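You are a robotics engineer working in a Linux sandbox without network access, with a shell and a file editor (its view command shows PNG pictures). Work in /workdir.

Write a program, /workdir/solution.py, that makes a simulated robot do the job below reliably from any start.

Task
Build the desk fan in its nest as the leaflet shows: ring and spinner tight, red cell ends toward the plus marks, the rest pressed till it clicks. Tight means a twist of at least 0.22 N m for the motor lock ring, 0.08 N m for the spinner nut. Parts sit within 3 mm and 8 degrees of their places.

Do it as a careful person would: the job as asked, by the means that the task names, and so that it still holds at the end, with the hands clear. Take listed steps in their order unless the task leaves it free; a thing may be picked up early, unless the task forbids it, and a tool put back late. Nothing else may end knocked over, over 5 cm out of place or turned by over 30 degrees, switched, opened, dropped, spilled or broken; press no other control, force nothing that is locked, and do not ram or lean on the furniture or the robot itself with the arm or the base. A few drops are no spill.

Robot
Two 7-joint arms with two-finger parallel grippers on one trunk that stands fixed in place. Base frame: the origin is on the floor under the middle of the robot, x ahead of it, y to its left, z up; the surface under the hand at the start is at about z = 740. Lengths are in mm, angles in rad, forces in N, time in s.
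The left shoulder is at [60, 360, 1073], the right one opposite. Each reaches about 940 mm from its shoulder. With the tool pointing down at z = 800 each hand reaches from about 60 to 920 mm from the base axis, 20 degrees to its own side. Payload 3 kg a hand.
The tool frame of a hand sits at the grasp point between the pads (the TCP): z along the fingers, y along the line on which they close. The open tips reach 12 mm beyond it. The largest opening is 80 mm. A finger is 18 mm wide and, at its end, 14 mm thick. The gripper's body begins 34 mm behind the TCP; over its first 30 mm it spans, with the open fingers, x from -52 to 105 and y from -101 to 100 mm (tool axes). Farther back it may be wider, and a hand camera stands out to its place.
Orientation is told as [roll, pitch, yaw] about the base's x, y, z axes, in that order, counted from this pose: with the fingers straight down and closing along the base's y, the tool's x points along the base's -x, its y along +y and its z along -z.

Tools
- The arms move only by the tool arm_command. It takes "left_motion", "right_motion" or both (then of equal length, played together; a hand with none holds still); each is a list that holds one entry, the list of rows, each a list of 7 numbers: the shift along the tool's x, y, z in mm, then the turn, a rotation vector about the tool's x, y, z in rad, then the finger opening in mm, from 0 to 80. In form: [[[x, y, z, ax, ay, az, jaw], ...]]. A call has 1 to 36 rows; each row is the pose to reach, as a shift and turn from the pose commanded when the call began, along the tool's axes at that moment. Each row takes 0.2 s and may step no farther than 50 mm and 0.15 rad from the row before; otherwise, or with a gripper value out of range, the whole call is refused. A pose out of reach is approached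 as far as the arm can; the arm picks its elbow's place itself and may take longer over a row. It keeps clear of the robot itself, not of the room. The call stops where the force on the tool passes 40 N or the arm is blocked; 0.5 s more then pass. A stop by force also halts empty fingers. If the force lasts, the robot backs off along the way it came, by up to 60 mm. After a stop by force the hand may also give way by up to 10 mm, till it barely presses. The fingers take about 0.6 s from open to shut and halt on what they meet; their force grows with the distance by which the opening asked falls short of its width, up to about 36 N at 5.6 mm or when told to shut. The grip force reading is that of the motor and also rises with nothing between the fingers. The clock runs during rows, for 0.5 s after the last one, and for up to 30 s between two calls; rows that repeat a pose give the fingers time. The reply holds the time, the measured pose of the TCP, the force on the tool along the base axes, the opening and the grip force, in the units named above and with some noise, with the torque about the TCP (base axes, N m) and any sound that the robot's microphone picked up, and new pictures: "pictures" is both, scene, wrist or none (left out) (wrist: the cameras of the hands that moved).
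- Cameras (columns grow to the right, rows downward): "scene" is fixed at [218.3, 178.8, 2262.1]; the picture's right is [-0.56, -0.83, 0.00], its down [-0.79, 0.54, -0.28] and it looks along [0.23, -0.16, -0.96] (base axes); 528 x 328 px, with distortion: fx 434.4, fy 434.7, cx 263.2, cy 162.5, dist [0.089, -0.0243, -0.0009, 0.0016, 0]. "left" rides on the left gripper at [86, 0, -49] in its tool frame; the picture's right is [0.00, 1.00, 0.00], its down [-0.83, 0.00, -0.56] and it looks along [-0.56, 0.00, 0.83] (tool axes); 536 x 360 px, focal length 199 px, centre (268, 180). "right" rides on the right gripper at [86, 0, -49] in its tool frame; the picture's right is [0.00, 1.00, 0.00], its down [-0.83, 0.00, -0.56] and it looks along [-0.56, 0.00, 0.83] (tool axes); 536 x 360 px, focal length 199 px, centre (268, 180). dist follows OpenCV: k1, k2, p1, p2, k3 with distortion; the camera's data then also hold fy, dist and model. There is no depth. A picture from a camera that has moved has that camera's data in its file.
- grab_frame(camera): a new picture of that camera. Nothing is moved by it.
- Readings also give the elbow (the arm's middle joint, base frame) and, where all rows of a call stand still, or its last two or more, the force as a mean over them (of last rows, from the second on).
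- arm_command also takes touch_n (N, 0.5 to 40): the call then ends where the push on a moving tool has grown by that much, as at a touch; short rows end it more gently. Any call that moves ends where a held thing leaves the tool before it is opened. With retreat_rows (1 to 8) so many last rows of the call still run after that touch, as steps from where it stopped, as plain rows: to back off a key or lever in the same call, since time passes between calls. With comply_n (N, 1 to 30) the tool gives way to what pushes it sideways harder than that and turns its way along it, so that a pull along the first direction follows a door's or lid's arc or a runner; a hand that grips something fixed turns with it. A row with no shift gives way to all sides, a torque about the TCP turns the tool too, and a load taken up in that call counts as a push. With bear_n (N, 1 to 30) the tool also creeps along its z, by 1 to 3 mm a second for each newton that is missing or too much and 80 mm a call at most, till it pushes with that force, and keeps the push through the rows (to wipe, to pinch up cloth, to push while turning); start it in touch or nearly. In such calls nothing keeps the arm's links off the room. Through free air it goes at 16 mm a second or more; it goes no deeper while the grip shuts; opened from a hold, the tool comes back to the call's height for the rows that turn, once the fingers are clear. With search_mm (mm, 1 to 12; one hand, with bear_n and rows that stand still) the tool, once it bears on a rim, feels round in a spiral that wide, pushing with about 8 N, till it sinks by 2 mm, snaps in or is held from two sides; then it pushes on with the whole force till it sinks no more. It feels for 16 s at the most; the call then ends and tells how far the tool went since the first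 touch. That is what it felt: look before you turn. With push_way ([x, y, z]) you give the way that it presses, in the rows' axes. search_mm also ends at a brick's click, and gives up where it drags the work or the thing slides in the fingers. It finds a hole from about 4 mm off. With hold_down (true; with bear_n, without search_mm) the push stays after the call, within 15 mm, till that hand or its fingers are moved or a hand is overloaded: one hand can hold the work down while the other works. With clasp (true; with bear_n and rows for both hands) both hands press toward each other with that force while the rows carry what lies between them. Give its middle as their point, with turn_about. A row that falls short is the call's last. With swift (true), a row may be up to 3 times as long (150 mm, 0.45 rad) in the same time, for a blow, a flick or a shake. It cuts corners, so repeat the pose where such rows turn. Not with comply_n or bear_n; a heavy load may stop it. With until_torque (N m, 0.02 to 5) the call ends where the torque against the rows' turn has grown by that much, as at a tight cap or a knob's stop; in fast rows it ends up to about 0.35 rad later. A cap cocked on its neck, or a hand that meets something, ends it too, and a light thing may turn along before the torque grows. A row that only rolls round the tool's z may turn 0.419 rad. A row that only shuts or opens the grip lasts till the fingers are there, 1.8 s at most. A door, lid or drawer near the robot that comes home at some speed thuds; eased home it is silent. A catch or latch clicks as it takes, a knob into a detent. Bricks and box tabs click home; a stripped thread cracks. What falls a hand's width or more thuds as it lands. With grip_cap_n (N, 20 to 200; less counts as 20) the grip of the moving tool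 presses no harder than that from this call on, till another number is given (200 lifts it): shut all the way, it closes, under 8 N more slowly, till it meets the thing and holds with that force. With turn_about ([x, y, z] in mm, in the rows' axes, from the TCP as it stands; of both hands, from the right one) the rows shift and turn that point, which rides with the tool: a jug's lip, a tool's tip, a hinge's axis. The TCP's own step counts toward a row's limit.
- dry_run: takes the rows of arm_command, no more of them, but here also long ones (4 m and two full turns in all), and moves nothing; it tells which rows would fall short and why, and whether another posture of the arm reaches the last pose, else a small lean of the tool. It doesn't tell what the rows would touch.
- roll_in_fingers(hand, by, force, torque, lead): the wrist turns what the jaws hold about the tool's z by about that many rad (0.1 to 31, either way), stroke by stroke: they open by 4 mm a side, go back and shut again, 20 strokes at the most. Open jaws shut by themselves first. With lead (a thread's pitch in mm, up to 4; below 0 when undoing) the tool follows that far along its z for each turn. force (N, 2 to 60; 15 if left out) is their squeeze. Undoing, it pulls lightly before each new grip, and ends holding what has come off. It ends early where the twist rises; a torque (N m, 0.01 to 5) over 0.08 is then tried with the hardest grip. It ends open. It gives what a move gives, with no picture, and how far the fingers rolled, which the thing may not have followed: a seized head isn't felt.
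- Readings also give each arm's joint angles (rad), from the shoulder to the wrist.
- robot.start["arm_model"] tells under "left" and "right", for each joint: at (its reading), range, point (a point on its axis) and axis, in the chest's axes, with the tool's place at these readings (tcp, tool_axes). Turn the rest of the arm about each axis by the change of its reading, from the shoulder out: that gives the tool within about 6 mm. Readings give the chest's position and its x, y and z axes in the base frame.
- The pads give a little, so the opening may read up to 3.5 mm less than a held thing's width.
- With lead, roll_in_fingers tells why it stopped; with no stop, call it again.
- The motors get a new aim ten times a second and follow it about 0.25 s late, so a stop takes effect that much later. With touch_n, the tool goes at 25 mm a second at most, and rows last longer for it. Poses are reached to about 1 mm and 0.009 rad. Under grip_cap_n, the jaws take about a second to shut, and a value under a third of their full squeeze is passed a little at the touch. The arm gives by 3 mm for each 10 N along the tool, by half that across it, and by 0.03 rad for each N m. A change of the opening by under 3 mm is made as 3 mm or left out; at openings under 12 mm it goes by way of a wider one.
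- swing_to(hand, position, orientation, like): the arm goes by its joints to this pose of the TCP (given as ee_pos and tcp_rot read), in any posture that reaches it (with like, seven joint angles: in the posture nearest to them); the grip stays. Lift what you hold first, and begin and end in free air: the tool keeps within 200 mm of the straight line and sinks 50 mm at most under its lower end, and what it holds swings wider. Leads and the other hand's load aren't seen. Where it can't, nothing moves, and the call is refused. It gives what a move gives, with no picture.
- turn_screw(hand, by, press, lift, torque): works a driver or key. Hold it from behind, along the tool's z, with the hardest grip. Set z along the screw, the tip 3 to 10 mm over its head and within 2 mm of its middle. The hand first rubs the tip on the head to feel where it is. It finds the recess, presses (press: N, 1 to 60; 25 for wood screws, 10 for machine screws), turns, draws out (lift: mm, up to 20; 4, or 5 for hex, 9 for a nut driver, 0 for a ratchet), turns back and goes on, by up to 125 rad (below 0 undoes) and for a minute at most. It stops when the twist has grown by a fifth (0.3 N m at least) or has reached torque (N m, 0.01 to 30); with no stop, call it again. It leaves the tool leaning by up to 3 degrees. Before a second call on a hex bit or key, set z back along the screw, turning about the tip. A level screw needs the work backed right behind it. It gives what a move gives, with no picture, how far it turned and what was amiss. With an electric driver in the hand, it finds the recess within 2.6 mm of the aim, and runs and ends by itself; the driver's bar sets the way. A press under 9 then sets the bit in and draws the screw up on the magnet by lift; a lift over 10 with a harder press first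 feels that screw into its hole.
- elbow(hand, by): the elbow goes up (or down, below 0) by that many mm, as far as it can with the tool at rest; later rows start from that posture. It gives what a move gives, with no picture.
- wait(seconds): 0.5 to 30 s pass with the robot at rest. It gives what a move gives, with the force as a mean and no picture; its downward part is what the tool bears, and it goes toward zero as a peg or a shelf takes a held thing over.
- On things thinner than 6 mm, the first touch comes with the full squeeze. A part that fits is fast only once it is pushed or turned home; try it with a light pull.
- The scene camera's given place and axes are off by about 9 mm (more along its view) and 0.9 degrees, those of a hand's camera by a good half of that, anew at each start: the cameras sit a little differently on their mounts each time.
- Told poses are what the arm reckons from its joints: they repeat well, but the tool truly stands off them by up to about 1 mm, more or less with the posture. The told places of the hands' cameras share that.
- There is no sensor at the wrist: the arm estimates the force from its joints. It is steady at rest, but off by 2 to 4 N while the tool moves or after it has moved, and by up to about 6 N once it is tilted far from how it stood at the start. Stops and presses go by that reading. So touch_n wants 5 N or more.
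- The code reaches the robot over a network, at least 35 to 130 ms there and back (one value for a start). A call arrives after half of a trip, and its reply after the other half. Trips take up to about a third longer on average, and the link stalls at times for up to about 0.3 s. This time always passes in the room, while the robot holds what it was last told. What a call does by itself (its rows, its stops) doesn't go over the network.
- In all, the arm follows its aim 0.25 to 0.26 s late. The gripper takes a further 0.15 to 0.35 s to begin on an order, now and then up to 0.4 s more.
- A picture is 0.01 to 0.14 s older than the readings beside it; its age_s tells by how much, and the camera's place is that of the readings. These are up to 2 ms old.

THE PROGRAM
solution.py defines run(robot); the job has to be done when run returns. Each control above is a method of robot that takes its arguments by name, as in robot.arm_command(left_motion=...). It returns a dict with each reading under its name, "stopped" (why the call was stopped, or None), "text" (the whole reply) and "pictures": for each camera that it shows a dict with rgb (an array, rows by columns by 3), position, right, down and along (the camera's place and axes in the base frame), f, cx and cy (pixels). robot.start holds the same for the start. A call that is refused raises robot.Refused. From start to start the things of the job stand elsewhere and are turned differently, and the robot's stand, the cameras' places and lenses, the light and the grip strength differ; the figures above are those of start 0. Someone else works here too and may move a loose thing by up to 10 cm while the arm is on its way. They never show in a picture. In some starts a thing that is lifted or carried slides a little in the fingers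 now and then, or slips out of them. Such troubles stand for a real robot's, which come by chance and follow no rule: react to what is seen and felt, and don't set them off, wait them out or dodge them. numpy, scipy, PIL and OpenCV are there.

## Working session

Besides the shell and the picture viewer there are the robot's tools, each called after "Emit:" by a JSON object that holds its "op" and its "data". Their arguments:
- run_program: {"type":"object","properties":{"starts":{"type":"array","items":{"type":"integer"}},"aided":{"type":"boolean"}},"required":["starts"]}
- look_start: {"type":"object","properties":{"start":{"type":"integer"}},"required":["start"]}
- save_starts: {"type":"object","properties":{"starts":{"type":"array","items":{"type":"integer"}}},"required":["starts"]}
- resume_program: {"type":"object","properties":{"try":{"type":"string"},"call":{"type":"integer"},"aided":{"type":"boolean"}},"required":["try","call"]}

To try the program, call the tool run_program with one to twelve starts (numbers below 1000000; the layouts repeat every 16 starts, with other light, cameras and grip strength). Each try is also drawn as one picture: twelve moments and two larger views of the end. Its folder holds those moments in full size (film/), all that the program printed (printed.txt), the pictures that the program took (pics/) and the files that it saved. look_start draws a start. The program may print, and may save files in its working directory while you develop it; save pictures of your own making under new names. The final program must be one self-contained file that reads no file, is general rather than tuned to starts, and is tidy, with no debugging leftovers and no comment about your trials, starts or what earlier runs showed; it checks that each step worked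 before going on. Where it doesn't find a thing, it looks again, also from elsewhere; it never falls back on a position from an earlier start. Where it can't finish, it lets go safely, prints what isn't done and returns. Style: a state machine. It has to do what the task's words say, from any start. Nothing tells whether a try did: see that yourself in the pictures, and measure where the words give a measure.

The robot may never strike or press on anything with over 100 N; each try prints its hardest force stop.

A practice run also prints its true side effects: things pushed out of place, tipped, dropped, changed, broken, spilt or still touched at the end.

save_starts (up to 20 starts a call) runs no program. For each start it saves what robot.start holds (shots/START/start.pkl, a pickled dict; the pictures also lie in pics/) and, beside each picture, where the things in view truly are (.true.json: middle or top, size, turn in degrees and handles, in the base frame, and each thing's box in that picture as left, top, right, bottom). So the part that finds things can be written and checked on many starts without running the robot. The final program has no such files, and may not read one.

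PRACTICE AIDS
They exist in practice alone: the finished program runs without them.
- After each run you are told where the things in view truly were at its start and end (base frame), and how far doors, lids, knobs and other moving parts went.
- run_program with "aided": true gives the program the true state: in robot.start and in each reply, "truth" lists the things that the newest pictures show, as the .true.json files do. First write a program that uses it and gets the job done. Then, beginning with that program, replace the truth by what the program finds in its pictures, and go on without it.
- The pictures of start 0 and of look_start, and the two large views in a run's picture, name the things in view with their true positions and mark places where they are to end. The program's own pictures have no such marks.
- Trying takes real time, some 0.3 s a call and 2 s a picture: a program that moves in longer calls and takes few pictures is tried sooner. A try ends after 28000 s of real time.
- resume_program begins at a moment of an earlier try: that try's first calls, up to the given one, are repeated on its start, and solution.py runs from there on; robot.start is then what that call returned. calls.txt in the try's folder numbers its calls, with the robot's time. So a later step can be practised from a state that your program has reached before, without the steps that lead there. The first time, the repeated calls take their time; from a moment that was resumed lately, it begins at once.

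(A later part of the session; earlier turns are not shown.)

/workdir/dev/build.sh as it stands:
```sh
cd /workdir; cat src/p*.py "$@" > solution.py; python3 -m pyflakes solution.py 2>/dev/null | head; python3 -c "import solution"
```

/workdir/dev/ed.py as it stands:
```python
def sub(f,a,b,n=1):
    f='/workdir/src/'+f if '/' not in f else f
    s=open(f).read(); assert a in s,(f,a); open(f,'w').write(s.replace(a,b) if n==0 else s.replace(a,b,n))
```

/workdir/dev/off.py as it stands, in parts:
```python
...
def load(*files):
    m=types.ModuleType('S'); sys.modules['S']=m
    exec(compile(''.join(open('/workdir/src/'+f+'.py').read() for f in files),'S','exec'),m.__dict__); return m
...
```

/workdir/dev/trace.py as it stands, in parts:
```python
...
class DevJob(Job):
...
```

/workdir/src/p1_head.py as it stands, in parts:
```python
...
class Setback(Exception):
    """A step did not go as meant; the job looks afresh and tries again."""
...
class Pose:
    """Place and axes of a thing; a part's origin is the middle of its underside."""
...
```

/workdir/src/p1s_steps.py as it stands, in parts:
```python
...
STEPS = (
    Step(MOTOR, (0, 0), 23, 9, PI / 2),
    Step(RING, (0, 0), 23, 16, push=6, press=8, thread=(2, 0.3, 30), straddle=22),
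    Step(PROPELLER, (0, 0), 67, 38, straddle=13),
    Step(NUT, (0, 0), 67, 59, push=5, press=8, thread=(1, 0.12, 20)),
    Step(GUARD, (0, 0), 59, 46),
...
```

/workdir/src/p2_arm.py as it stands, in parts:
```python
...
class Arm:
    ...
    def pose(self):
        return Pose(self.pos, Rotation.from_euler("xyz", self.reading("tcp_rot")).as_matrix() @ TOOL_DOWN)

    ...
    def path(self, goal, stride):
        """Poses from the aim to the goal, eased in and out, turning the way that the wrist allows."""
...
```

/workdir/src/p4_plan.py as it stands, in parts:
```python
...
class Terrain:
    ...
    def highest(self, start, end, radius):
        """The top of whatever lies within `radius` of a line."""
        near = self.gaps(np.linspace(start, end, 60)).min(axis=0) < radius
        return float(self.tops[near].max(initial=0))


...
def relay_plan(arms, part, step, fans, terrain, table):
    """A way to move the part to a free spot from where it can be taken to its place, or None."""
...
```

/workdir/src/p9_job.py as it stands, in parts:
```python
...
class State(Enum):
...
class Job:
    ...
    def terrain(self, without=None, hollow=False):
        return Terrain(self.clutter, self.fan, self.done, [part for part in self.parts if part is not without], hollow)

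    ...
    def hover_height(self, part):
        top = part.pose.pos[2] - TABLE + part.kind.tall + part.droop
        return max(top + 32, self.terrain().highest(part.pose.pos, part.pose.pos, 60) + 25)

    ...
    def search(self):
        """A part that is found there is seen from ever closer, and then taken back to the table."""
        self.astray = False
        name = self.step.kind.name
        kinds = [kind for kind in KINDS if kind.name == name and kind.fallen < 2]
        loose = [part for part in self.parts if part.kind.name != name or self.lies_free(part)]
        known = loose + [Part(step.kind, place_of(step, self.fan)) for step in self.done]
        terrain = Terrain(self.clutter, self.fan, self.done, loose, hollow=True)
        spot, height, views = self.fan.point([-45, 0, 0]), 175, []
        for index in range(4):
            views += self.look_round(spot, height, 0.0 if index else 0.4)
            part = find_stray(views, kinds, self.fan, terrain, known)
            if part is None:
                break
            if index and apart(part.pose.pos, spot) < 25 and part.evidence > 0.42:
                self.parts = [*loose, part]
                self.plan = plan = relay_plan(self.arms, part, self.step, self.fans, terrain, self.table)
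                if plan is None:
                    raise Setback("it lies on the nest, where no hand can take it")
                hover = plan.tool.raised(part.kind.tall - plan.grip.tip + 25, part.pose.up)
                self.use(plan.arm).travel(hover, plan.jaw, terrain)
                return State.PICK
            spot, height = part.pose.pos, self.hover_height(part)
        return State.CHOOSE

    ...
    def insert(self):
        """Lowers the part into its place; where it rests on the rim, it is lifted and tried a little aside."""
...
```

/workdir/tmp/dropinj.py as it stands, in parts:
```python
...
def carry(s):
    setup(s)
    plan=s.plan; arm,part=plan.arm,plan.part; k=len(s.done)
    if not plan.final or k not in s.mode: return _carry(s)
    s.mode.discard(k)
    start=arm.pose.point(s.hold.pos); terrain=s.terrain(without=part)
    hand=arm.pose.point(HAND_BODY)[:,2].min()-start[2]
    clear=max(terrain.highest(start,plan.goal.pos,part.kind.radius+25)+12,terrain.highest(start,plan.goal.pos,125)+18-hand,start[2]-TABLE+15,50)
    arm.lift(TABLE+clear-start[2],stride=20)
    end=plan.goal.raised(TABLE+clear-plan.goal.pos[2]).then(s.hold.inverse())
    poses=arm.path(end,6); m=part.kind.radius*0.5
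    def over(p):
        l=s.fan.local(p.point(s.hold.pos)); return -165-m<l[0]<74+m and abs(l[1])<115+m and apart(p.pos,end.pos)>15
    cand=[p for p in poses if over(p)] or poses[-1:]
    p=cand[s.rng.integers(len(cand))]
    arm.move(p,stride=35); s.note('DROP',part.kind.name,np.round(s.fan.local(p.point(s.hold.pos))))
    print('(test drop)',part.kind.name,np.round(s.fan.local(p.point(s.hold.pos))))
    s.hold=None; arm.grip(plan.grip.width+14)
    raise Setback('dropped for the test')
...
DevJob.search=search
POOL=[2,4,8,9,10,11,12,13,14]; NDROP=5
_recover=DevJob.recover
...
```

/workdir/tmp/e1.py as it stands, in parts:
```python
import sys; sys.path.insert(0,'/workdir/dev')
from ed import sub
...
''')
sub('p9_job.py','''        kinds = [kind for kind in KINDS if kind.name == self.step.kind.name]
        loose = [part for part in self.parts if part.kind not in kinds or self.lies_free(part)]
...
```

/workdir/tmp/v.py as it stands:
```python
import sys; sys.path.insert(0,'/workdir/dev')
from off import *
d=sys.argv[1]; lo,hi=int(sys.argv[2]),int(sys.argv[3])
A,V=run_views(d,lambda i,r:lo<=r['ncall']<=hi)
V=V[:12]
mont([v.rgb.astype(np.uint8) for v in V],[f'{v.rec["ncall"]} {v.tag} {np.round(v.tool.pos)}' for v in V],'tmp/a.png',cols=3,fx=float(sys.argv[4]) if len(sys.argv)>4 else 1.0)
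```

View /workdir/runs/038_start7/film.png

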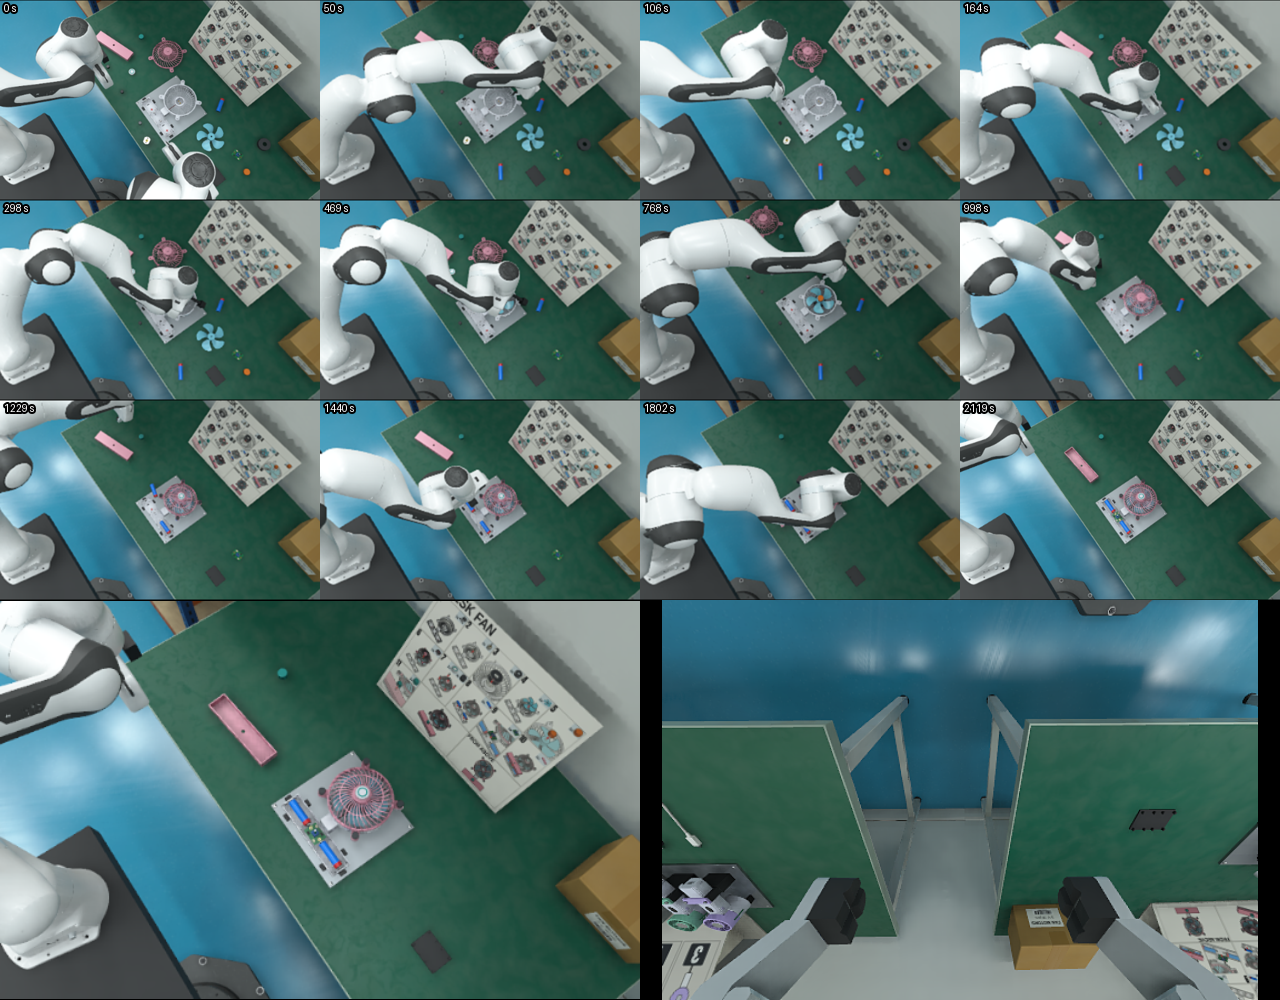

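```bash
cd /workdir && python3 - <<'EOF'
import sys; sys.path.insert(0,'/workdir/dev')
from ed import sub
J='p9_job.py'
sub(J,'''                self.parts = [*loose, part]
                self.plan = plan = relay_plan(self.arms, part, self.step, self.fans, terrain, self.table)
                if plan is None:
                    raise Setback("it lies on the nest, where no hand can take it")
''','''                plan = relay_plan(self.arms, part, self.step, self.fans, terrain, self.table)
                if plan is None:
                    print(f"{name}: it lies on the nest, where no hand can take it")
                    break
                self.plan, self.parts = plan, [*loose, part]
''')
sub(J,'''            spot, height = part.pose.pos, self.hover_height(part)
''','''            spot = part.pose.pos    # it may yet prove to lie on top of anything near there
            height = max(self.hover_height(part), terrain.highest(spot, spot, 125) + 40)
''')
EOF
grep -n -B3 -A6 "DROP" runs/037_start1/trace.txt | cut -c1-150; cat > tmp/res.py <<'EOF'


# throwaway: go on from a recorded moment
def run(robot):
    global JOB
    JOB=s=DevJob(robot); cal=pickle.load(open('/workdir/runs/'+FROM+'/cal.pkl','rb')) if False else CAL
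    for a in s.arms:
        a.mount=Pose(*map(np.array,cal[a.side])); s.fans[a]=Pose(*map(np.array,cal['fan'+a.side])); a.white=np.float32(cal['white'+a.side]); a.home=HOME[a.side]
    s.calibrated=True; s.done=list(STEPS[:NDONE]); first=[True]
    s.locate=lambda: State.RECOVER
    acc=s.accomplish
    s.accomplish=lambda: (acc(),State.FINISH)[1]
    try: JOB.run()
    except Exception: print(traceback.format_exc()[-900:])
EOF
cat > tmp/mkres.py <<'EOF'
import sys,pickle,numpy as np
d,n=sys.argv[1],int(sys.argv[2]); cal=pickle.load(open(f'/workdir/runs/{d}/cal.pkl','rb'))
c={k:([np.asarray(x).tolist() for x in v] if isinstance(v,tuple) else v.tolist()) for k,v in cal.items()}
st=pickle.load(open('/workdir/shots/0/start.pkl','rb'))
open('/workdir/tmp/res_c.py','w').write(f"CAL={c!r}\nNDONE={n}\nHOME={ {h:list(st[h+'_joint angles']) for h in ('left','right')}!r}\n")
EOF
python3 tmp/mkres.py 037_start1 3; sh dev/build.sh dev/trace.py tmp/res_c.py tmp/res.py; sed -n '168,176p' runs/037_start1/calls.txt | cut -c1-150
```

```text
160-145 pick:spinner_nut r t=368.5 n=3  p=[517.2, -120.1, 756.1] r=[0.0, 0.002, 1.306] F=[0.6, 0.3, -0.2] Tz=0.33 w=25.0 q3=0.166 
161-146 pick:spinner_nut r t=370.2 n=6  p=[517.1, -119.8, 835.1] r=[0.0, 0.002, 1.304] F=[0.4, -1.9, -1.6] Tz=0.07 w=25.0 q3=0.255 H=20.0 
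162-147 pick:spinner_nut r t=372.4 n=8  p=[598.7, 52.6, 834.6] r=[-0.003, 0.002, 1.494] F=[0.9, -2.0, -0.5] Tz=0.28 w=25.0 q3=0.279 H=19.5 
163:# DROP spinner nut [-38. -77.  79.]
164-148 pick:spinner_nut r t=374.0 n=3  p=[598.7, 52.4, 834.6] r=[-0.003, 0.002, 1.494] F=[0.8, -1.7, -0.4] Tz=0.27 w=40.0 q3=0.279 
165-149 recover:spinner_nut r t=375.9 n=3  p=[598.7, 52.4, 834.6] r=[-0.003, 0.0, 1.494] F=[0.8, -1.9, -0.4] Tz=0.26 w=48.0 q3=0.279 
166-150 recover:spinner_nut r t=377.5 n=5  p=[598.6, 52.7, 930.0] r=[-0.003, 0.0, 1.492] F=[1.1, -0.7, -0.1] Tz=0.08 w=48.0 q3=0.323 
167-151 recover:spinner_nut r t=381.5 n=17  p=[400.1, -559.7, 1052.1] r=[0.0, -0.002, 0.002] F=[2.1, 0.2, 0.5] Tz=0.03 w=80.0 q3=-0.197 
168-152 recover:spinner_nut r t=382.9 n=0  p=[399.9, -560.4, 1050.1] r=[-0.005, 0.0, 0.002] F=[1.2, -1.0, -0.3] Tz=0.02 w=80.0 q3=-0.635 
169-153 survey:spinner_nut l t=385.5 n=10 {'pictures': 'wrist'} p=[392.5, 290.8, 1030.1] r=[-0.002, 0.304, 0.0] F=[-2.3, -1.2, -1.8] Tz=-0.11 w=79.8 q
168 429.1 s arm_command
169 430.8 s arm_command
170 432.0 s arm_command
171 433.6 s arm_command
172 436.4 s arm_command
173 438.1 s arm_command
174 439.7 s arm_command
175 442.5 s arm_command
176 444.3 s arm_command
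```

Emit:
{"op": "resume_program", "data": {"try": "037_start1", "call": 152, "aided": true}}

```text
start 1: the program ran to its end; ended at 907 s after 157 calls; force stops 0; side effects: none; picture: runs/039_start1/film.png
truly, at the start (base frame, mm): fan motor middle [772.0, 66.0, 769.0], turned -24.0 degrees; fan propeller middle [690.0, -89.0, 750.0], turned -167.0 degrees; front guard middle [715.0, 393.0, 763.0], turned 18.0 degrees; speed board middle [465.0, -181.0, 756.0], turned -74.0 degrees; motor lock ring middle [811.0, -125.0, 750.0], turned -109.0 degrees; spinner nut middle [518.0, -119.0, 747.0], turned -62.0 degrees; centre cap middle [543.0, 615.0, 745.0], turned -66.0 degrees; retaining cap middle [568.0, 463.0, 746.0], turned 109.0 degrees; retaining cap middle [421.0, 207.0, 746.0], turned -1.0 degrees; retaining cap middle [495.0, 424.0, 746.0], turned -135.0 degrees; retaining cap middle [421.0, 13.0, 746.0], turned 161.0 degrees; battery cell middle [652.0, -275.0, 749.0], turned -104.0 degrees; battery cell middle [525.0, -26.0, 749.0], turned -19.0 degrees; foot cover middle [477.0, 527.0, 750.0], turned -174.0 degrees; speed knob middle [409.0, 373.0, 748.0], turned 116.0 degrees; desk fan body middle [598.0, 130.0, 773.0], turned -90.0 degrees
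truly, at the end (base frame, mm): fan propeller middle [632.0, 128.0, 788.0], turned -152.0 degrees; front guard middle [715.0, 393.0, 763.0], turned 18.0 degrees; speed board middle [465.0, -181.0, 756.0], turned -74.0 degrees; motor lock ring middle [635.0, 130.0, 766.0], turned -100.0 degrees; spinner nut middle [635.0, 130.0, 806.0], turned -176.0 degrees; centre cap middle [543.0, 615.0, 745.0], turned -66.0 degrees; retaining cap middle [568.0, 463.0, 746.0], turned 109.0 degrees; retaining cap middle [421.0, 207.0, 746.0], turned -1.0 degrees; retaining cap middle [495.0, 424.0, 746.0], turned -135.0 degrees; retaining cap middle [421.0, 13.0, 746.0], turned 161.0 degrees; battery cell middle [652.0, -275.0, 749.0], turned -104.0 degrees; battery cell middle [525.0, -26.0, 749.0], turned -19.0 degrees; foot cover middle [477.0, 527.0, 750.0], turned -174.0 degrees; speed knob middle [409.0, 373.0, 748.0], turned 116.0 degrees
Not done: front guard, retaining cap, retaining cap, retaining cap, retaining cap, centre cap, battery cell, battery cell, speed board, foot cover, speed knob
```

```bash
cd /workdir && grep -E "^# (plan|SETBACK|stray)" runs/039_start1/trace.txt | cut -c1-170; python3 - <<'EOF'
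s=open('/workdir/tmp/dropinj.py').read()
s=s.replace("cand=[p for p in poses if over(p)] or poses[-1:]","cand=poses[:max(2,int(0.75*len(poses)))]")
s=s.replace("POOL=[2,4,8,9,10,11,12,13,14]; NDROP=5","POOL=[0,1,2,3,5,7,9,10,11,12,14]; NDROP=5")
open('/workdir/tmp/dropinj2.py','w').write(s)
EOF
sh dev/build.sh dev/trace.py tmp/dropinj2.py
```

```text
# plan 1 left RELAY [ 590. -171.  758.] 14.0 30.0 yaw -1.71 pitch 0.00 -> [ 670. -100.  740.] yaw 0.38 cost 9.4 cpu 1.6
# plan 1 right RELAY [ 669. -101.  761.] 25.6 41.6 yaw 1.96 pitch -0.50 -> [ 677. -120.  750.] yaw 1.96 cost 6.4 cpu 0.0
# plan 0 right final [ 671. -107.  756.] 26 42.0 yaw 1.31 pitch 0.00 -> [635. 128. 799.] yaw 1.57 cost 0.1 cpu 0.1
```

Emit:
{"op": "run_program", "data": {"starts": [14,15,16,17,18,19], "aided": true}}

```text
start 14: the program ran to its end; ended at 1655 s after 714 calls; force stops 0; side effects: none; picture: runs/040_start14/film.png
truly, at the start (base frame, mm): fan motor middle [724.0, -381.0, 769.0], turned 32.0 degrees; fan propeller middle [847.0, -213.0, 750.0], turned 84.0 degrees; front guard middle [731.0, 274.0, 763.0], turned -179.0 degrees; speed board middle [521.0, -292.0, 756.0], turned -118.0 degrees; motor lock ring middle [453.0, -64.0, 750.0], turned 118.0 degrees; spinner nut middle [595.0, -123.0, 747.0], turned 159.0 degrees; centre cap middle [553.0, 203.0, 745.0], turned 62.0 degrees; retaining cap middle [836.0, 5.0, 746.0], turned -174.0 degrees; retaining cap middle [547.0, 263.0, 746.0], turned 37.0 degrees; retaining cap middle [490.0, 2.0, 746.0], turned -17.0 degrees; retaining cap middle [459.0, 111.0, 746.0], turned 40.0 degrees; battery cell middle [511.0, -149.0, 749.0], turned -44.0 degrees; battery cell middle [801.0, -341.0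, 749.0], turned -62.0 degrees; foot cover middle [596.0, 451.0, 750.0], turned -40.0 degrees; speed knob middle [492.0, 234.0, 748.0], turned -118.0 degrees; desk fan cell holder middle [615.0, -315.0, 745.0], turned -90.0 degrees
truly, at the end (base frame, mm): fan propeller middle [683.0, 30.0, 788.0], turned 144.0 degrees; front guard middle [685.0, 29.0, 809.0], turned 180.0 degrees; motor lock ring middle [685.0, 29.0, 766.0], turned 94.0 degrees; spinner nut middle [685.0, 29.0, 806.0], turned 175.0 degrees; centre cap middle [685.0, 29.0, 832.0], turned 47.0 degrees; retaining cap middle [747.0, 90.0, 798.0], turned -153.0 degrees; retaining cap middle [623.0, -32.0, 797.0], turned 7.0 degrees; retaining cap middle [746.0, -33.0, 797.0], turned -26.0 degrees; retaining cap middle [624.0, 91.0, 797.0], turned 37.0 degrees; foot cover middle [561.0, 30.0, 766.0], turned -90.0 degrees; speed knob middle [561.0, 29.0, 784.0], turned -133.0 degrees; desk fan cell holder middle [615.0, -315.0, 745.0], turned -90.0 degrees
(test drop) fan motor [  26. -280.   58.]
fan motor: dropped for the test
(test drop) fan propeller [  94. -147.   79.]
fan propeller: dropped for the test
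(stray found)
(test drop) retaining cap [ 81. 130.  84.]
retaining cap: dropped for the test
(test drop) battery cell [-149. -119.   75.]
battery cell: dropped for the test
(test drop) speed board [-144. -168.   66.]
speed board: dropped for the test
The fan is built.
clock 1655.0 calls 714

start 15: the program ran to its end; ended at 1936 s after 766 calls; force stops 0; side effects: none; picture: runs/040_start15/film.png
truly, at the start (base frame, mm): fan motor middle [487.0, 119.0, 769.0], turned -81.0 degrees; fan propeller middle [576.0, -185.0, 750.0], turned 70.0 degrees; front guard middle [695.0, 255.0, 763.0], turned -87.0 degrees; speed board middle [846.0, -180.0, 756.0], turned 118.0 degrees; motor lock ring middle [781.0, -292.0, 750.0], turned 0.0 degrees; spinner nut middle [480.0, -396.0, 747.0], turned 20.0 degrees; centre cap middle [560.0, 309.0, 745.0], turned -58.0 degrees; retaining cap middle [831.0, 194.0, 746.0], turned -146.0 degrees; retaining cap middle [483.0, -39.0, 746.0], turned -172.0 degrees; retaining cap middle [499.0, 255.0, 746.0], turned -167.0 degrees; retaining cap middle [461.0, 235.0, 746.0], turned -61.0 degrees; battery cell middle [490.0, -308.0, 749.0], turned 157.0 degrees; battery cell middle [545.0, -403.0, 749.0], turned -123.0 degrees; foot cover middle [707.0, 454.0, 750.0], turned -24.0 degrees; speed knob middle [574.0, 181.0, 748.0], turned 80.0 degrees; desk fan body middle [648.0, 30.0, 773.0], turned -90.0 degrees
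truly, at the end (base frame, mm): fan propeller middle [684.0, 32.0, 788.0], turned 114.0 degrees; front guard middle [686.0, 29.0, 809.0], turned -90.0 degrees; speed board middle [562.0, 30.0, 771.0], turned 90.0 degrees; motor lock ring middle [685.0, 29.0, 766.0], turned 9.0 degrees; spinner nut middle [686.0, 29.0, 806.0], turned 49.0 degrees; centre cap middle [686.0, 29.0, 832.0], turned -76.0 degrees; retaining cap middle [624.0, -32.0, 797.0], turned 102.0 degrees; retaining cap middle [747.0, 90.0, 797.0], turned -158.0 degrees; retaining cap middle [747.0, -33.0, 797.0], turned 167.0 degrees; retaining cap middle [624.0, 91.0, 797.0], turned -76.0 degrees; foot cover middle [561.0, 29.0, 766.0], turned -90.0 degrees; speed knob middle [562.0, 30.0, 784.0], turned 35.0 degrees; desk fan cell holder middle [615.0, -315.0, 745.0], turned -90.0 degrees
(test drop) fan propeller [ -62. -123.   79.]
fan propeller: dropped for the test
(stray found)
(test drop) spinner nut [-144. -297.   79.]
spinner nut: dropped for the test
(test drop) retaining cap [83. 89. 84.]
retaining cap: dropped for the test
retaining cap: it lies on the nest, where no hand can take it
retaining cap: it is nowhere to be seen
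(test drop) centre cap [-108.  236.  104.]
centre cap: dropped for the test
(test drop) battery cell [-179. -291.   75.]
battery cell: dropped for the test
The fan is built.
clock 1936.0 calls 766

start 16: the program ran to its end; ended at 1791 s after 740 calls; force stops 0; side effects: none; picture: runs/040_start16/film.png
truly, at the start (base frame, mm): fan motor middle [481.0, -200.0, 769.0], turned -37.0 degrees; fan propeller middle [781.0, -308.0, 750.0], turned -28.0 degrees; front guard middle [743.0, 258.0, 763.0], turned -1.0 degrees; speed board middle [515.0, -441.0, 756.0], turned -13.0 degrees; motor lock ring middle [473.0, 69.0, 750.0], turned 131.0 degrees; spinner nut middle [549.0, -358.0, 747.0], turned 152.0 degrees; centre cap middle [477.0, 180.0, 745.0], turned -65.0 degrees; retaining cap middle [511.0, -25.0, 746.0], turned -92.0 degrees; retaining cap middle [586.0, 197.0, 746.0], turned 98.0 degrees; retaining cap middle [637.0, -156.0, 746.0], turned -41.0 degrees; retaining cap middle [569.0, 269.0, 746.0], turned -85.0 degrees; battery cell middle [685.0, -174.0, 749.0], turned -89.0 degrees; battery cell middle [452.0, -63.0, 749.0], turned -47.0 degrees; foot cover middle [628.0, 484.0, 750.0], turned -102.0 degrees; speed knob middle [625.0, 307.0, 748.0], turned -134.0 degrees; desk fan body middle [648.0, 30.0, 773.0], turned -90.0 degrees
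truly, at the end (base frame, mm): fan propeller middle [689.0, 30.0, 788.0], turned 5.0 degrees; front guard middle [686.0, 30.0, 809.0], turned 0.0 degrees; motor lock ring middle [686.0, 30.0, 766.0], turned 20.0 degrees; retaining cap middle [747.0, 92.0, 797.0], turned 99.0 degrees; retaining cap middle [747.0, -31.0, 797.0], turned -42.0 degrees; retaining cap middle [624.0, -31.0, 797.0], turned -116.0 degrees; foot cover middle [562.0, 30.0, 766.0], turned -90.0 degrees; speed knob middle [562.0, 30.0, 784.0], turned -164.0 degrees; desk fan cell holder middle [615.0, -315.0, 745.0], turned -90.0 degrees
(test drop) fan motor [-106. -121.   71.]
fan motor: dropped for the test
(test drop) motor lock ring [-98.  18.  79.]
motor lock ring: dropped for the test
(stray found)
(test drop) fan propeller [  81. -299.   79.]
fan propeller: dropped for the test
(test drop) spinner nut [ -81. -232.   79.]
spinner nut: dropped for the test
(test drop) battery cell [ -15. -174.   91.]
battery cell: dropped for the test
The fan is built.
clock 1791.0 calls 740

start 17: the program ran to its end; ended at 2069 s after 781 calls; force stops 0; side effects: none; picture: runs/040_start17/film.png
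truly, at the start (base frame, mm): fan motor middle [772.0, 66.0, 769.0], turned -24.0 degrees; fan propeller middle [690.0, -89.0, 750.0], turned -167.0 degrees; front guard middle [715.0, 393.0, 763.0], turned 18.0 degrees; speed board middle [465.0, -181.0, 756.0], turned -74.0 degrees; motor lock ring middle [811.0, -125.0, 750.0], turned -109.0 degrees; spinner nut middle [518.0, -119.0, 747.0], turned -62.0 degrees; centre cap middle [543.0, 615.0, 745.0], turned -66.0 degrees; retaining cap middle [568.0, 463.0, 746.0], turned 109.0 degrees; retaining cap middle [421.0, 207.0, 746.0], turned -1.0 degrees; retaining cap middle [495.0, 424.0, 746.0], turned -135.0 degrees; retaining cap middle [421.0, 13.0, 746.0], turned 161.0 degrees; battery cell middle [652.0, -275.0, 749.0], turned -104.0 degrees; battery cell middle [525.0, -26.0, 749.0], turned -19.0 degrees; foot cover middle [477.0, 527.0, 750.0], turned -174.0 degrees; speed knob middle [409.0, 373.0, 748.0], turned 116.0 degrees; desk fan cell holder middle [565.0, -215.0, 745.0], turned -90.0 degrees
truly, at the end (base frame, mm): fan propeller middle [633.0, 128.0, 788.0], turned -149.0 degrees; front guard middle [636.0, 130.0, 809.0], turned 0.0 degrees; speed board middle [465.0, 36.0, 752.0], turned -90.0 degrees; motor lock ring middle [636.0, 130.0, 766.0], turned 141.0 degrees; centre cap middle [636.0, 130.0, 832.0], turned -112.0 degrees; retaining cap middle [697.0, 192.0, 797.0], turned 80.0 degrees; retaining cap middle [527.0, 191.0, 757.0], turned -90.0 degrees; retaining cap middle [574.0, 192.0, 797.0], turned -165.0 degrees; retaining cap middle [697.0, 69.0, 797.0], turned 175.0 degrees; battery cell middle [511.0, 189.0, 759.0], turned -90.0 degrees; battery cell middle [512.0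, 71.0, 759.0], turned -90.0 degrees; foot cover middle [477.0, 527.0, 750.0], turned -174.0 degrees; speed knob middle [409.0, 373.0, 748.0], turned 116.0 degrees
(test drop) fan propeller [  39. -143.   79.]
fan propeller: dropped for the test
(stray found)
(test drop) retaining cap [-103.   71.   91.]
retaining cap: dropped for the test
retaining cap: swing_to was refused: it found no way there; nothing moved
retaining cap: it is nowhere to be seen
retaining cap: it is nowhere to be seen
retaining cap: it is nowhere to be seen
(skipped)
(test drop) centre cap [-31. 163. 104.]
centre cap: dropped for the test
(test drop) battery cell [  11. -383.   87.]
battery cell: dropped for the test
(test drop) speed board [-136.  -88.   72.]
speed board: dropped for the test
speed board: it is nowhere to be seen
speed board: it is nowhere to be seen
speed board: it is nowhere to be seen
Not done: speed board, foot cover, speed knob
clock 2068.9 calls 781

start 18: the program ran to its end; ended at 334 s after 132 calls; force stops 0; side effects: none; picture: runs/040_start18/film.png
truly, at the start (base frame, mm): fan motor middle [493.0, -249.0, 769.0], turned -58.0 degrees; fan propeller middle [731.0, -146.0, 750.0], turned -19.0 degrees; front guard middle [638.0, 311.0, 763.0], turned -83.0 degrees; speed board middle [759.0, -305.0, 756.0], turned -28.0 degrees; motor lock ring middle [498.0, -128.0, 750.0], turned 37.0 degrees; spinner nut middle [420.0, -102.0, 747.0], turned 152.0 degrees; centre cap middle [418.0, 392.0, 745.0], turned 155.0 degrees; retaining cap middle [457.0, 317.0, 746.0], turned 174.0 degrees; retaining cap middle [748.0, 294.0, 746.0], turned 164.0 degrees; retaining cap middle [619.0, -89.0, 746.0], turned 26.0 degrees; retaining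 cap middle [518.0, 231.0, 746.0], turned -104.0 degrees; battery cell middle [483.0, -394.0, 749.0], turned -30.0 degrees; battery cell middle [439.0, -299.0, 749.0], turned -82.0 degrees; foot cover middle [632.0, 519.0, 750.0], turned -111.0 degrees; speed knob middle [512.0, 284.0, 748.0], turned -72.0 degrees; desk fan body middle [598.0, 80.0, 773.0], turned -90.0 degrees
truly, at the end (base frame, mm): fan motor middle [593.0, -28.0, 760.0], turned 42.0 degrees; fan propeller middle [731.0, -146.0, 750.0], turned -19.0 degrees; front guard middle [638.0, 311.0, 763.0], turned -83.0 degrees; speed board middle [759.0, -305.0, 756.0], turned -28.0 degrees; motor lock ring middle [498.0, -128.0, 750.0], turned 37.0 degrees; spinner nut middle [420.0, -102.0, 747.0], turned 152.0 degrees; centre cap middle [418.0, 392.0, 745.0], turned 155.0 degrees; retaining cap middle [457.0, 317.0, 746.0], turned 174.0 degrees; retaining cap middle [748.0, 294.0, 746.0], turned 164.0 degrees; retaining cap middle [619.0, -89.0, 746.0], turned 26.0 degrees; retaining cap middle [518.0, 231.0, 746.0], turned -104.0 degrees; battery cell middle [483.0, -394.0, 749.0], turned -30.0 degrees; battery cell middle [439.0, -299.0, 749.0], turned -82.0 degrees; foot cover middle [632.0, 519.0, 750.0], turned -111.0 degrees; speed knob middle [512.0, 284.0, 748.0], turned -72.0 degrees
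(test drop) fan motor [-35. -82.  71.]
fan motor: dropped for the test
fan motor: it is nowhere to be seen
fan motor: it is nowhere to be seen
fan motor: it is not where it was seen
Not done: fan motor, motor lock ring, fan propeller, spinner nut, front guard, retaining cap, retaining cap, retaining cap, retaining cap, centre cap, battery cell, battery cell, speed board, foot cover, speed knob
clock 334.1 calls 132

start 19: the program ran to its end; ended at 2036 s after 873 calls; force stops 0; side effects: none; picture: runs/040_start19/film.png
truly, at the start (base frame, mm): fan motor middle [584.0, -191.0, 769.0], turned 47.0 degrees; fan propeller middle [854.0, -238.0, 750.0], turned -10.0 degrees; front guard middle [781.0, 219.0, 763.0], turned 85.0 degrees; speed board middle [892.0, -356.0, 756.0], turned 59.0 degrees; motor lock ring middle [505.0, -222.0, 750.0], turned 90.0 degrees; spinner nut middle [734.0, -415.0, 747.0], turned -26.0 degrees; centre cap middle [589.0, 182.0, 745.0], turned 112.0 degrees; retaining cap middle [651.0, 210.0, 746.0], turned -37.0 degrees; retaining cap middle [855.0, 99.0, 746.0], turned 172.0 degrees; retaining cap middle [513.0, 173.0, 746.0], turned -36.0 degrees; retaining cap middle [509.0, 25.0, 746.0], turned -150.0 degrees; battery cell middle [522.0, -132.0, 749.0], turned 61.0 degrees; battery cell middle [604.0, -290.0, 749.0], turned -92.0 degrees; foot cover middle [757.0, 446.0, 750.0], turned -73.0 degrees; speed knob middle [544.0, 235.0, 748.0], turned 44.0 degrees; desk fan cell holder middle [665.0, -365.0, 745.0], turned -90.0 degrees
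truly, at the end (base frame, mm): fan propeller middle [738.0, -18.0, 788.0], turned 20.0 degrees; front guard middle [736.0, -20.0, 809.0], turned 90.0 degrees; motor lock ring middle [736.0, -20.0, 766.0], turned 90.0 degrees; centre cap middle [736.0, -20.0, 832.0], turned 92.0 degrees; retaining cap middle [674.0, -81.0, 797.0], turned -85.0 degrees; retaining cap middle [674.0, 42.0, 797.0], turned -53.0 degrees; retaining cap middle [797.0, -81.0, 797.0], turned -166.0 degrees; foot cover middle [612.0, -20.0, 766.0], turned -90.0 degrees; speed knob middle [612.0, -20.0, 784.0], turned 29.0 degrees
(test drop) spinner nut [  -2. -393.   79.]
spinner nut: dropped for the test
(test drop) retaining cap [ 58. 144.  84.]
retaining cap: dropped for the test
(test drop) retaining cap [-70. 125.  84.]
retaining cap: dropped for the test
retaining cap: no hand can take it
retaining cap: no hand can take it
(test drop) centre cap [-104.  144.  104.]
centre cap: dropped for the test
(test drop) battery cell [-100.  115.   75.]
battery cell: dropped for the test
The fan is built.
clock 2035.6 calls 873
```

```bash
cd /workdir && cp tmp/clean_034.py solution.py; grep -B8 -A8 "SETBACK recover swing_to" runs/040_start17/trace.txt | cut -c1-200; echo; grep -E "^# (DROP|stray|SETBACK|plan|survey)" runs/040_start19/trace.txt | grep -A16 "DROP retaining cap \[-70" | cut -c1-330
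```

```text
# DROP retaining cap [-70. 125.  84.]
# survey [(' cover', 0, 756, 447, 1.5), ('y cell', 0, 522, -130, 1.13), ('y cell', 0, 603, -289, 1.12), (' board', 0, 891, -354, 0.99), ('ng cap', 1, 512, 174, 0.92), ('ng cap', 1, 666, 103, 0.89), ('d knob', 0, 543, 235, 0.69), ('holder', 0, 664, -364, 0.67), ('re cap', 0, 588, 182, 0.52)] cpu 7.6
# plan 1 left RELAY [665. 105. 759.] 16.0 32.0 yaw -1.75 pitch -0.24 -> [710. 220. 740.] yaw -1.75 cost 14.4 cpu 1.3
# plan 0 right final [513. 173. 755.] 16 32.0 yaw 2.62 pitch 0.00 -> [674.  42. 790.] yaw 2.36 cost 0.7 cpu 0.6
# SETBACK choose no hand can take it
# survey [(' cover', 0, 755, 446, 1.5), ('y cell', 0, 522, -130, 1.17), ('y cell', 0, 603, -289, 1.03), ('ng cap', 1, 663, 104, 0.84), ('d knob', 0, 543, 235, 0.72), ('holder', 0, 664, -364, 0.66), (' board', 0, 891, -354, 0.62), ('re cap', 0, 588, 182, 0.5)] cpu 8.0
# plan 1 left RELAY [664. 105. 759.] 16.0 32.0 yaw -1.36 pitch -0.24 -> [710. 220. 740.] yaw -1.36 cost 13.9 cpu 1.1
# SETBACK choose no hand can take it
# survey [(' cover', 0, 756, 446, 1.5), ('y cell', 0, 522, -130, 1.06), ('y cell', 0, 603, -289, 1.05), ('holder', 0, 665, -364, 0.69), ('d knob', 0, 543, 235, 0.67), (' board', 0, 891, -355, 0.64), ('ng cap', 1, 664, 103, 0.62), ('re cap', 0, 589, 182, 0.52)] cpu 7.5
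# plan 1 left RELAY [666. 105. 759.] 16.0 32.0 yaw -1.65 pitch -0.24 -> [710. 220. 740.] yaw -1.65 cost 13.7 cpu 1.1
# survey [(' cover', 0, 756, 447, 1.5), ('y cell', 0, 522, -130, 1.11), ('y cell', 0, 604, -289, 1.06), ('ng cap', 1, 708, 220, 0.92), (' board', 0, 892, -356, 0.73), ('holder', 0, 664, -364, 0.67), ('d knob', 0, 543, 235, 0.65), ('re cap', 0, 589, 182, 0.54)] cpu 7.6
# plan 0 left final [710. 219. 755.] 16 32.0 yaw -1.83 pitch 0.00 -> [674. -81. 790.] yaw -2.35 cost 0.7 cpu 0.3
# plan 0 right final [589. 183. 754.] 30 46.0 yaw 1.57 pitch 0.00 -> [736. -18. 827.] yaw 1.31 cost 0.0 cpu 0.4
# DROP centre cap [-104.  144.  104.]
# survey [(' cover', 0, 755, 446, 1.5), ('y cell', 0, 522, -130, 1.12), ('y cell', 0, 604, -289, 0.91), ('holder', 0, 664, -364, 0.66), ('d knob', 0, 543, 235, 0.65), (' board', 0, 892, -355, 0.57), ('re cap', 0, 631, 125, 0.49)] cpu 7.8
# plan 0 right final [632. 126. 754.] 30 46.0 yaw 1.57 pitch 0.00 -> [736. -19. 827.] yaw 1.31 cost 0.3 cpu 0.6
# plan 0 left RELAY [ 522. -130.  758.] 18 34.0 yaw -2.07 pitch 0.00 -> [690. 220. 740.] yaw -2.59 cost 2.5 cpu 0.9
```

```bash
cd /workdir && grep -B9 -A8 "swing_to was refused" runs/040_start17/trace.txt | cut -c1-200; echo;  grep -A22 "RELAY \[665. 105" runs/040_start19/trace.txt | cut -c1-170; python3 tmp/v.py 040_start19 $(grep -A22 "RELAY \[665. 105" runs/040_start19/trace.txt | grep -m1 approach | cut -d' ' -f1) 999 0.8 2>&1 | tail -1
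```

```text
341 inspect:retaining_cap r t=970.0 n=5  p=[423.0, 12.3, 889.7] r=[-0.002, 0.002, 2.734] F=[-1.6, -1.6, -1.0] Tz=0.06 w=79.9 q3=1.22 
342 inspect:retaining_cap r t=972.7 n=11  p=[424.2, 12.5, 890.0] r=[0.002, 0.0, -2.402] F=[-0.9, -1.0, 2.6] Tz=0.06 w=79.9 q3=1.33 
343 inspect:retaining_cap r t=974.5 n=6 {'pictures': 'wrist'} p=[423.2, 11.5, 787.9] r=[0.002, 0.0, -2.403] F=[0.7, -1.2, 3.4] Tz=0.1 w=79.9 q3=1.059 
344 search:retaining_cap r t=977.4 n=6  p=[423.6, 11.6, 930.6] r=[0.002, 0.0, -2.403] F=[-1.7, 0.0, 1.7] Tz=0.17 w=79.9 q3=1.445 
345 search:retaining_cap r t=981.9 n=20  p=[408.6, -375.7, 1011.2] r=[0.002, -0.002, 1.246] F=[-1.0, -1.0, 1.3] Tz=0.21 w=79.9 q3=2.218 
346 search:retaining_cap r t=984.7 n=11  p=[401.7, -560.3, 1049.4] r=[0.004, 0.002, 0.0] F=[0.2, 0.0, 3.0] Tz=0.16 w=79.9 q3=2.168 
347 search:retaining_cap l t=985.8 n=3  p=[400.3, 560.1, 1050.1] r=[0.003, 0.002, -0.002] F=[0.9, 1.6, -0.6] Tz=0.0 w=79.6 q3=-2.491 
348 search:retaining_cap l t=986.6 n=1  p=[400.2, 560.1, 1050.2] r=[0.003, 0.002, -0.002] F=[0.9, 1.6, -0.6] Tz=0.0 w=79.6 q3=-2.491 
349 search:retaining_cap l t=986.6 n=0  p=[400.2, 560.1, 1050.2] r=[0.003, 0.002, -0.002] F=[0.9, 1.6, -0.6] Tz=0.0 w=79.6 q3=-2.491 
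# SETBACK search swing_to was refused: it found no way there; nothing moved
350 recover:retaining_cap l t=987.8 n=3  p=[400.2, 560.1, 1050.2] r=[0.003, 0.002, -0.002] F=[0.9, 1.7, -0.5] Tz=0.0 w=79.6 q3=-2.491 
351 recover:retaining_cap l t=988.5 n=1  p=[400.2, 560.2, 1050.2] r=[-0.003, -0.003, 0.0] F=[2.3, 0.6, -0.3] Tz=-0.02 w=79.6 q3=-2.496 
352 recover:retaining_cap l t=993.0 n=0  p=[399.9, 559.6, 1050.0] r=[-0.003, 0.002, -0.003] F=[1.5, 0.2, 0.2] Tz=0.07 w=79.6 q3=-0.398 
353 recover:retaining_cap r t=994.1 n=3  p=[401.4, -560.1, 1049.5] r=[0.001, 0.002, 0.001] F=[-0.2, -1.5, 2.1] Tz=0.07 w=79.9 q3=2.169 
354 recover:retaining_cap r t=994.9 n=1  p=[401.4, -560.1, 1049.5] r=[0.001, 0.002, 0.001] F=[0.0, -1.6, 2.2] Tz=0.07 w=79.9 q3=2.169 
355 recover:retaining_cap r t=1000.6 n=0  p=[400.2, -559.7, 1049.6] r=[-0.002, -0.004, -0.002] F=[-0.6, -0.7, 3.1] Tz=0.08 w=79.9 q3=-0.632 
356 survey:retaining_cap l t=1003.3 n=11 {'pictures': 'wrist'} p=[377.2, 241.2, 1028.8] r=[0.002, 0.297, 0.004] F=[1.2, 0.7, 0.5] Tz=0.11 w=79.6 q3=0.101 
357 survey:retaining_cap l t=1005.5 n=8 {'pictures': 'wrist'} p=[577.4, 241.0, 1029.3] r=[0.002, 0.298, 0.004] F=[1.1, 0.5, -0.2] Tz=0.1 w=79.6 q3=0.059 

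# plan 1 left RELAY [665. 105. 759.] 16.0 32.0 yaw -1.75 pitch -0.24 -> [710. 220. 740.] yaw -1.75 cost 14.4 cpu 1.3
458 approach:retaining_cap l t=1188.1 n=2  p=[666.3, 104.0, 890.3] r=[0.0, -0.002, 1.112] F=[0.3, -0.8, -1.3] Tz=0.01 w=80.1 q3=-0.934 
459 approach:retaining_cap l t=1192.8 n=20  p=[655.1, 51.2, 890.2] r=[0.002, 0.002, -1.471] F=[1.1, 0.0, 0.5] Tz=0.1 w=80.1 q3=-0.51 
460 approach:retaining_cap l t=1193.7 n=2  p=[654.6, 46.2, 889.8] r=[0.0, 0.004, -1.751] F=[0.0, 1.0, -0.4] Tz=-0.05 w=80.1 q3=-0.447 
461 approach:retaining_cap l t=1194.9 n=3 {'pictures': 'wrist'} p=[653.9, 45.5, 834.4] r=[0.002, 0.002, -1.747] F=[0.8, 0.6, -0.3] Tz=-0.05 w=80.1 q3=-0.421 
462 approach:retaining_cap l t=1196.1 n=3 {'pictures': 'wrist'} p=[664.7, 104.3, 824.7] r=[0.004, -0.244, -1.752] F=[1.6, 0.1, -0.6] Tz=-0.15 w=80.1 q3=-0.258 
463 choose:retaining_cap l t=1198.5 n=5  p=[664.5, 104.6, 930.0] r=[0.002, -0.243, -1.752] F=[0.6, 1.0, -1.1] Tz=-0.13 w=80.1 q3=-0.332 
464 choose:retaining_cap l t=1202.4 n=17  p=[400.0, 561.2, 1049.5] r=[-0.003, 0.002, 0.0] F=[1.0, 1.8, 0.0] Tz=0.01 w=80.1 q3=-0.623 
# plan 0 right final [513. 173. 755.] 16 32.0 yaw 2.62 pitch 0.00 -> [674.  42. 790.] yaw 2.36 cost 0.7 cpu 0.6
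465 measure:retaining_cap r t=1206.8 n=19  p=[597.2, -4.6, 889.5] r=[0.002, 0.002, 2.363] F=[0.0, 0.6, -0.3] Tz=-0.03 w=79.6 q3=0.368 
466 measure:retaining_cap r t=1207.8 n=2 {'pictures': 'wrist'} p=[598.1, -5.8, 859.8] r=[0.0, 0.002, 2.36] F=[-0.6, 0.8, 0.6] Tz=-0.06 w=79.6 q3=0.351 
# fan right [735.86 -19.19] 0.0033 goal [674.16  42.11]
467 approach:retaining_cap r t=1208.7 n=1  p=[597.5, -5.3, 889.6] r=[0.0, 0.002, 2.36] F=[0.3, -0.4, -0.3] Tz=0.01 w=79.6 q3=0.372 
468 approach:retaining_cap r t=1210.8 n=8  p=[461.1, 203.8, 890.0] r=[0.003, -0.005, 2.616] F=[-0.4, 0.2, -1.0] Tz=0.03 w=79.6 q3=0.461 
469 approach:retaining_cap r t=1212.6 n=6 {'pictures': 'wrist'} p=[461.6, 203.5, 795.2] r=[0.002, -0.005, 2.616] F=[-1.1, 0.4, -1.1] Tz=0.06 w=79.6 q3=0.403 
470 approach:retaining_cap r t=1214.0 n=3 {'pictures': 'wrist'} p=[513.5, 173.1, 784.9] r=[-0.004, 0.003, 2.618] F=[-0.2, 0.9, 0.0] Tz=-0.04 w=79.6 q3=0.386 
471 pick:retaining_cap r t=1215.5 n=1  p=[513.9, 173.6, 770.9] r=[0.003, 0.001, 2.618] F=[0.6, 1.0, -0.1] Tz=0.04 w=31.7 q3=0.379 
472 pick:retaining_cap r t=1217.0 n=5 {'touch_n': 12} p=[513.8, 173.6, 760.7] r=[0.003, 0.001, 2.618] F=[0.9, -0.4, -0.5] Tz=0.04 w=31.7 q3=0.372 
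473 pick:retaining_cap r t=1218.1 n=2 {'touch_n': 12} p=[513.6, 173.7, 754.8] r=[-0.002, 0.002, 2.618] F=[0.7, 0.4, 0.1] Tz=-0.05 w=31.7 q3=0.368 
474 pick:retaining_cap r t=1219.7 n=3  p=[513.8, 173.7, 754.6] r=[-0.005, 0.003, 2.618] F=[0.1, -0.3, -0.7] Tz=-0.09 w=15.1 q3=0.368 
475 carry:retaining_cap r t=1221.6 n=7  p=[513.6, 173.1, 838.8] r=[0.002, 0.004, 2.618] F=[-1.0, 1.2, -1.8] Tz=-0.04 w=15.1 q3=0.424 H=34.2 
476 carry:retaining_cap r t=1223.8 n=8  p=[674.4, 41.9, 837.9] r=[-0.011, -0.002, 2.363] F=[-0.2, 1.0, -0.7] Tz=-0.05 w=15.1 q3=0.349 H=33.3 
477 insert:retaining_cap r t=1224.5 n=1  p=[674.4, 42.1, 830.0] r=[-0.002, 0.0, 2.363] F=[1.0, -0.4, -0.4] Tz=-0.01 w=15.1 q3=0.346 H=25.4 
```

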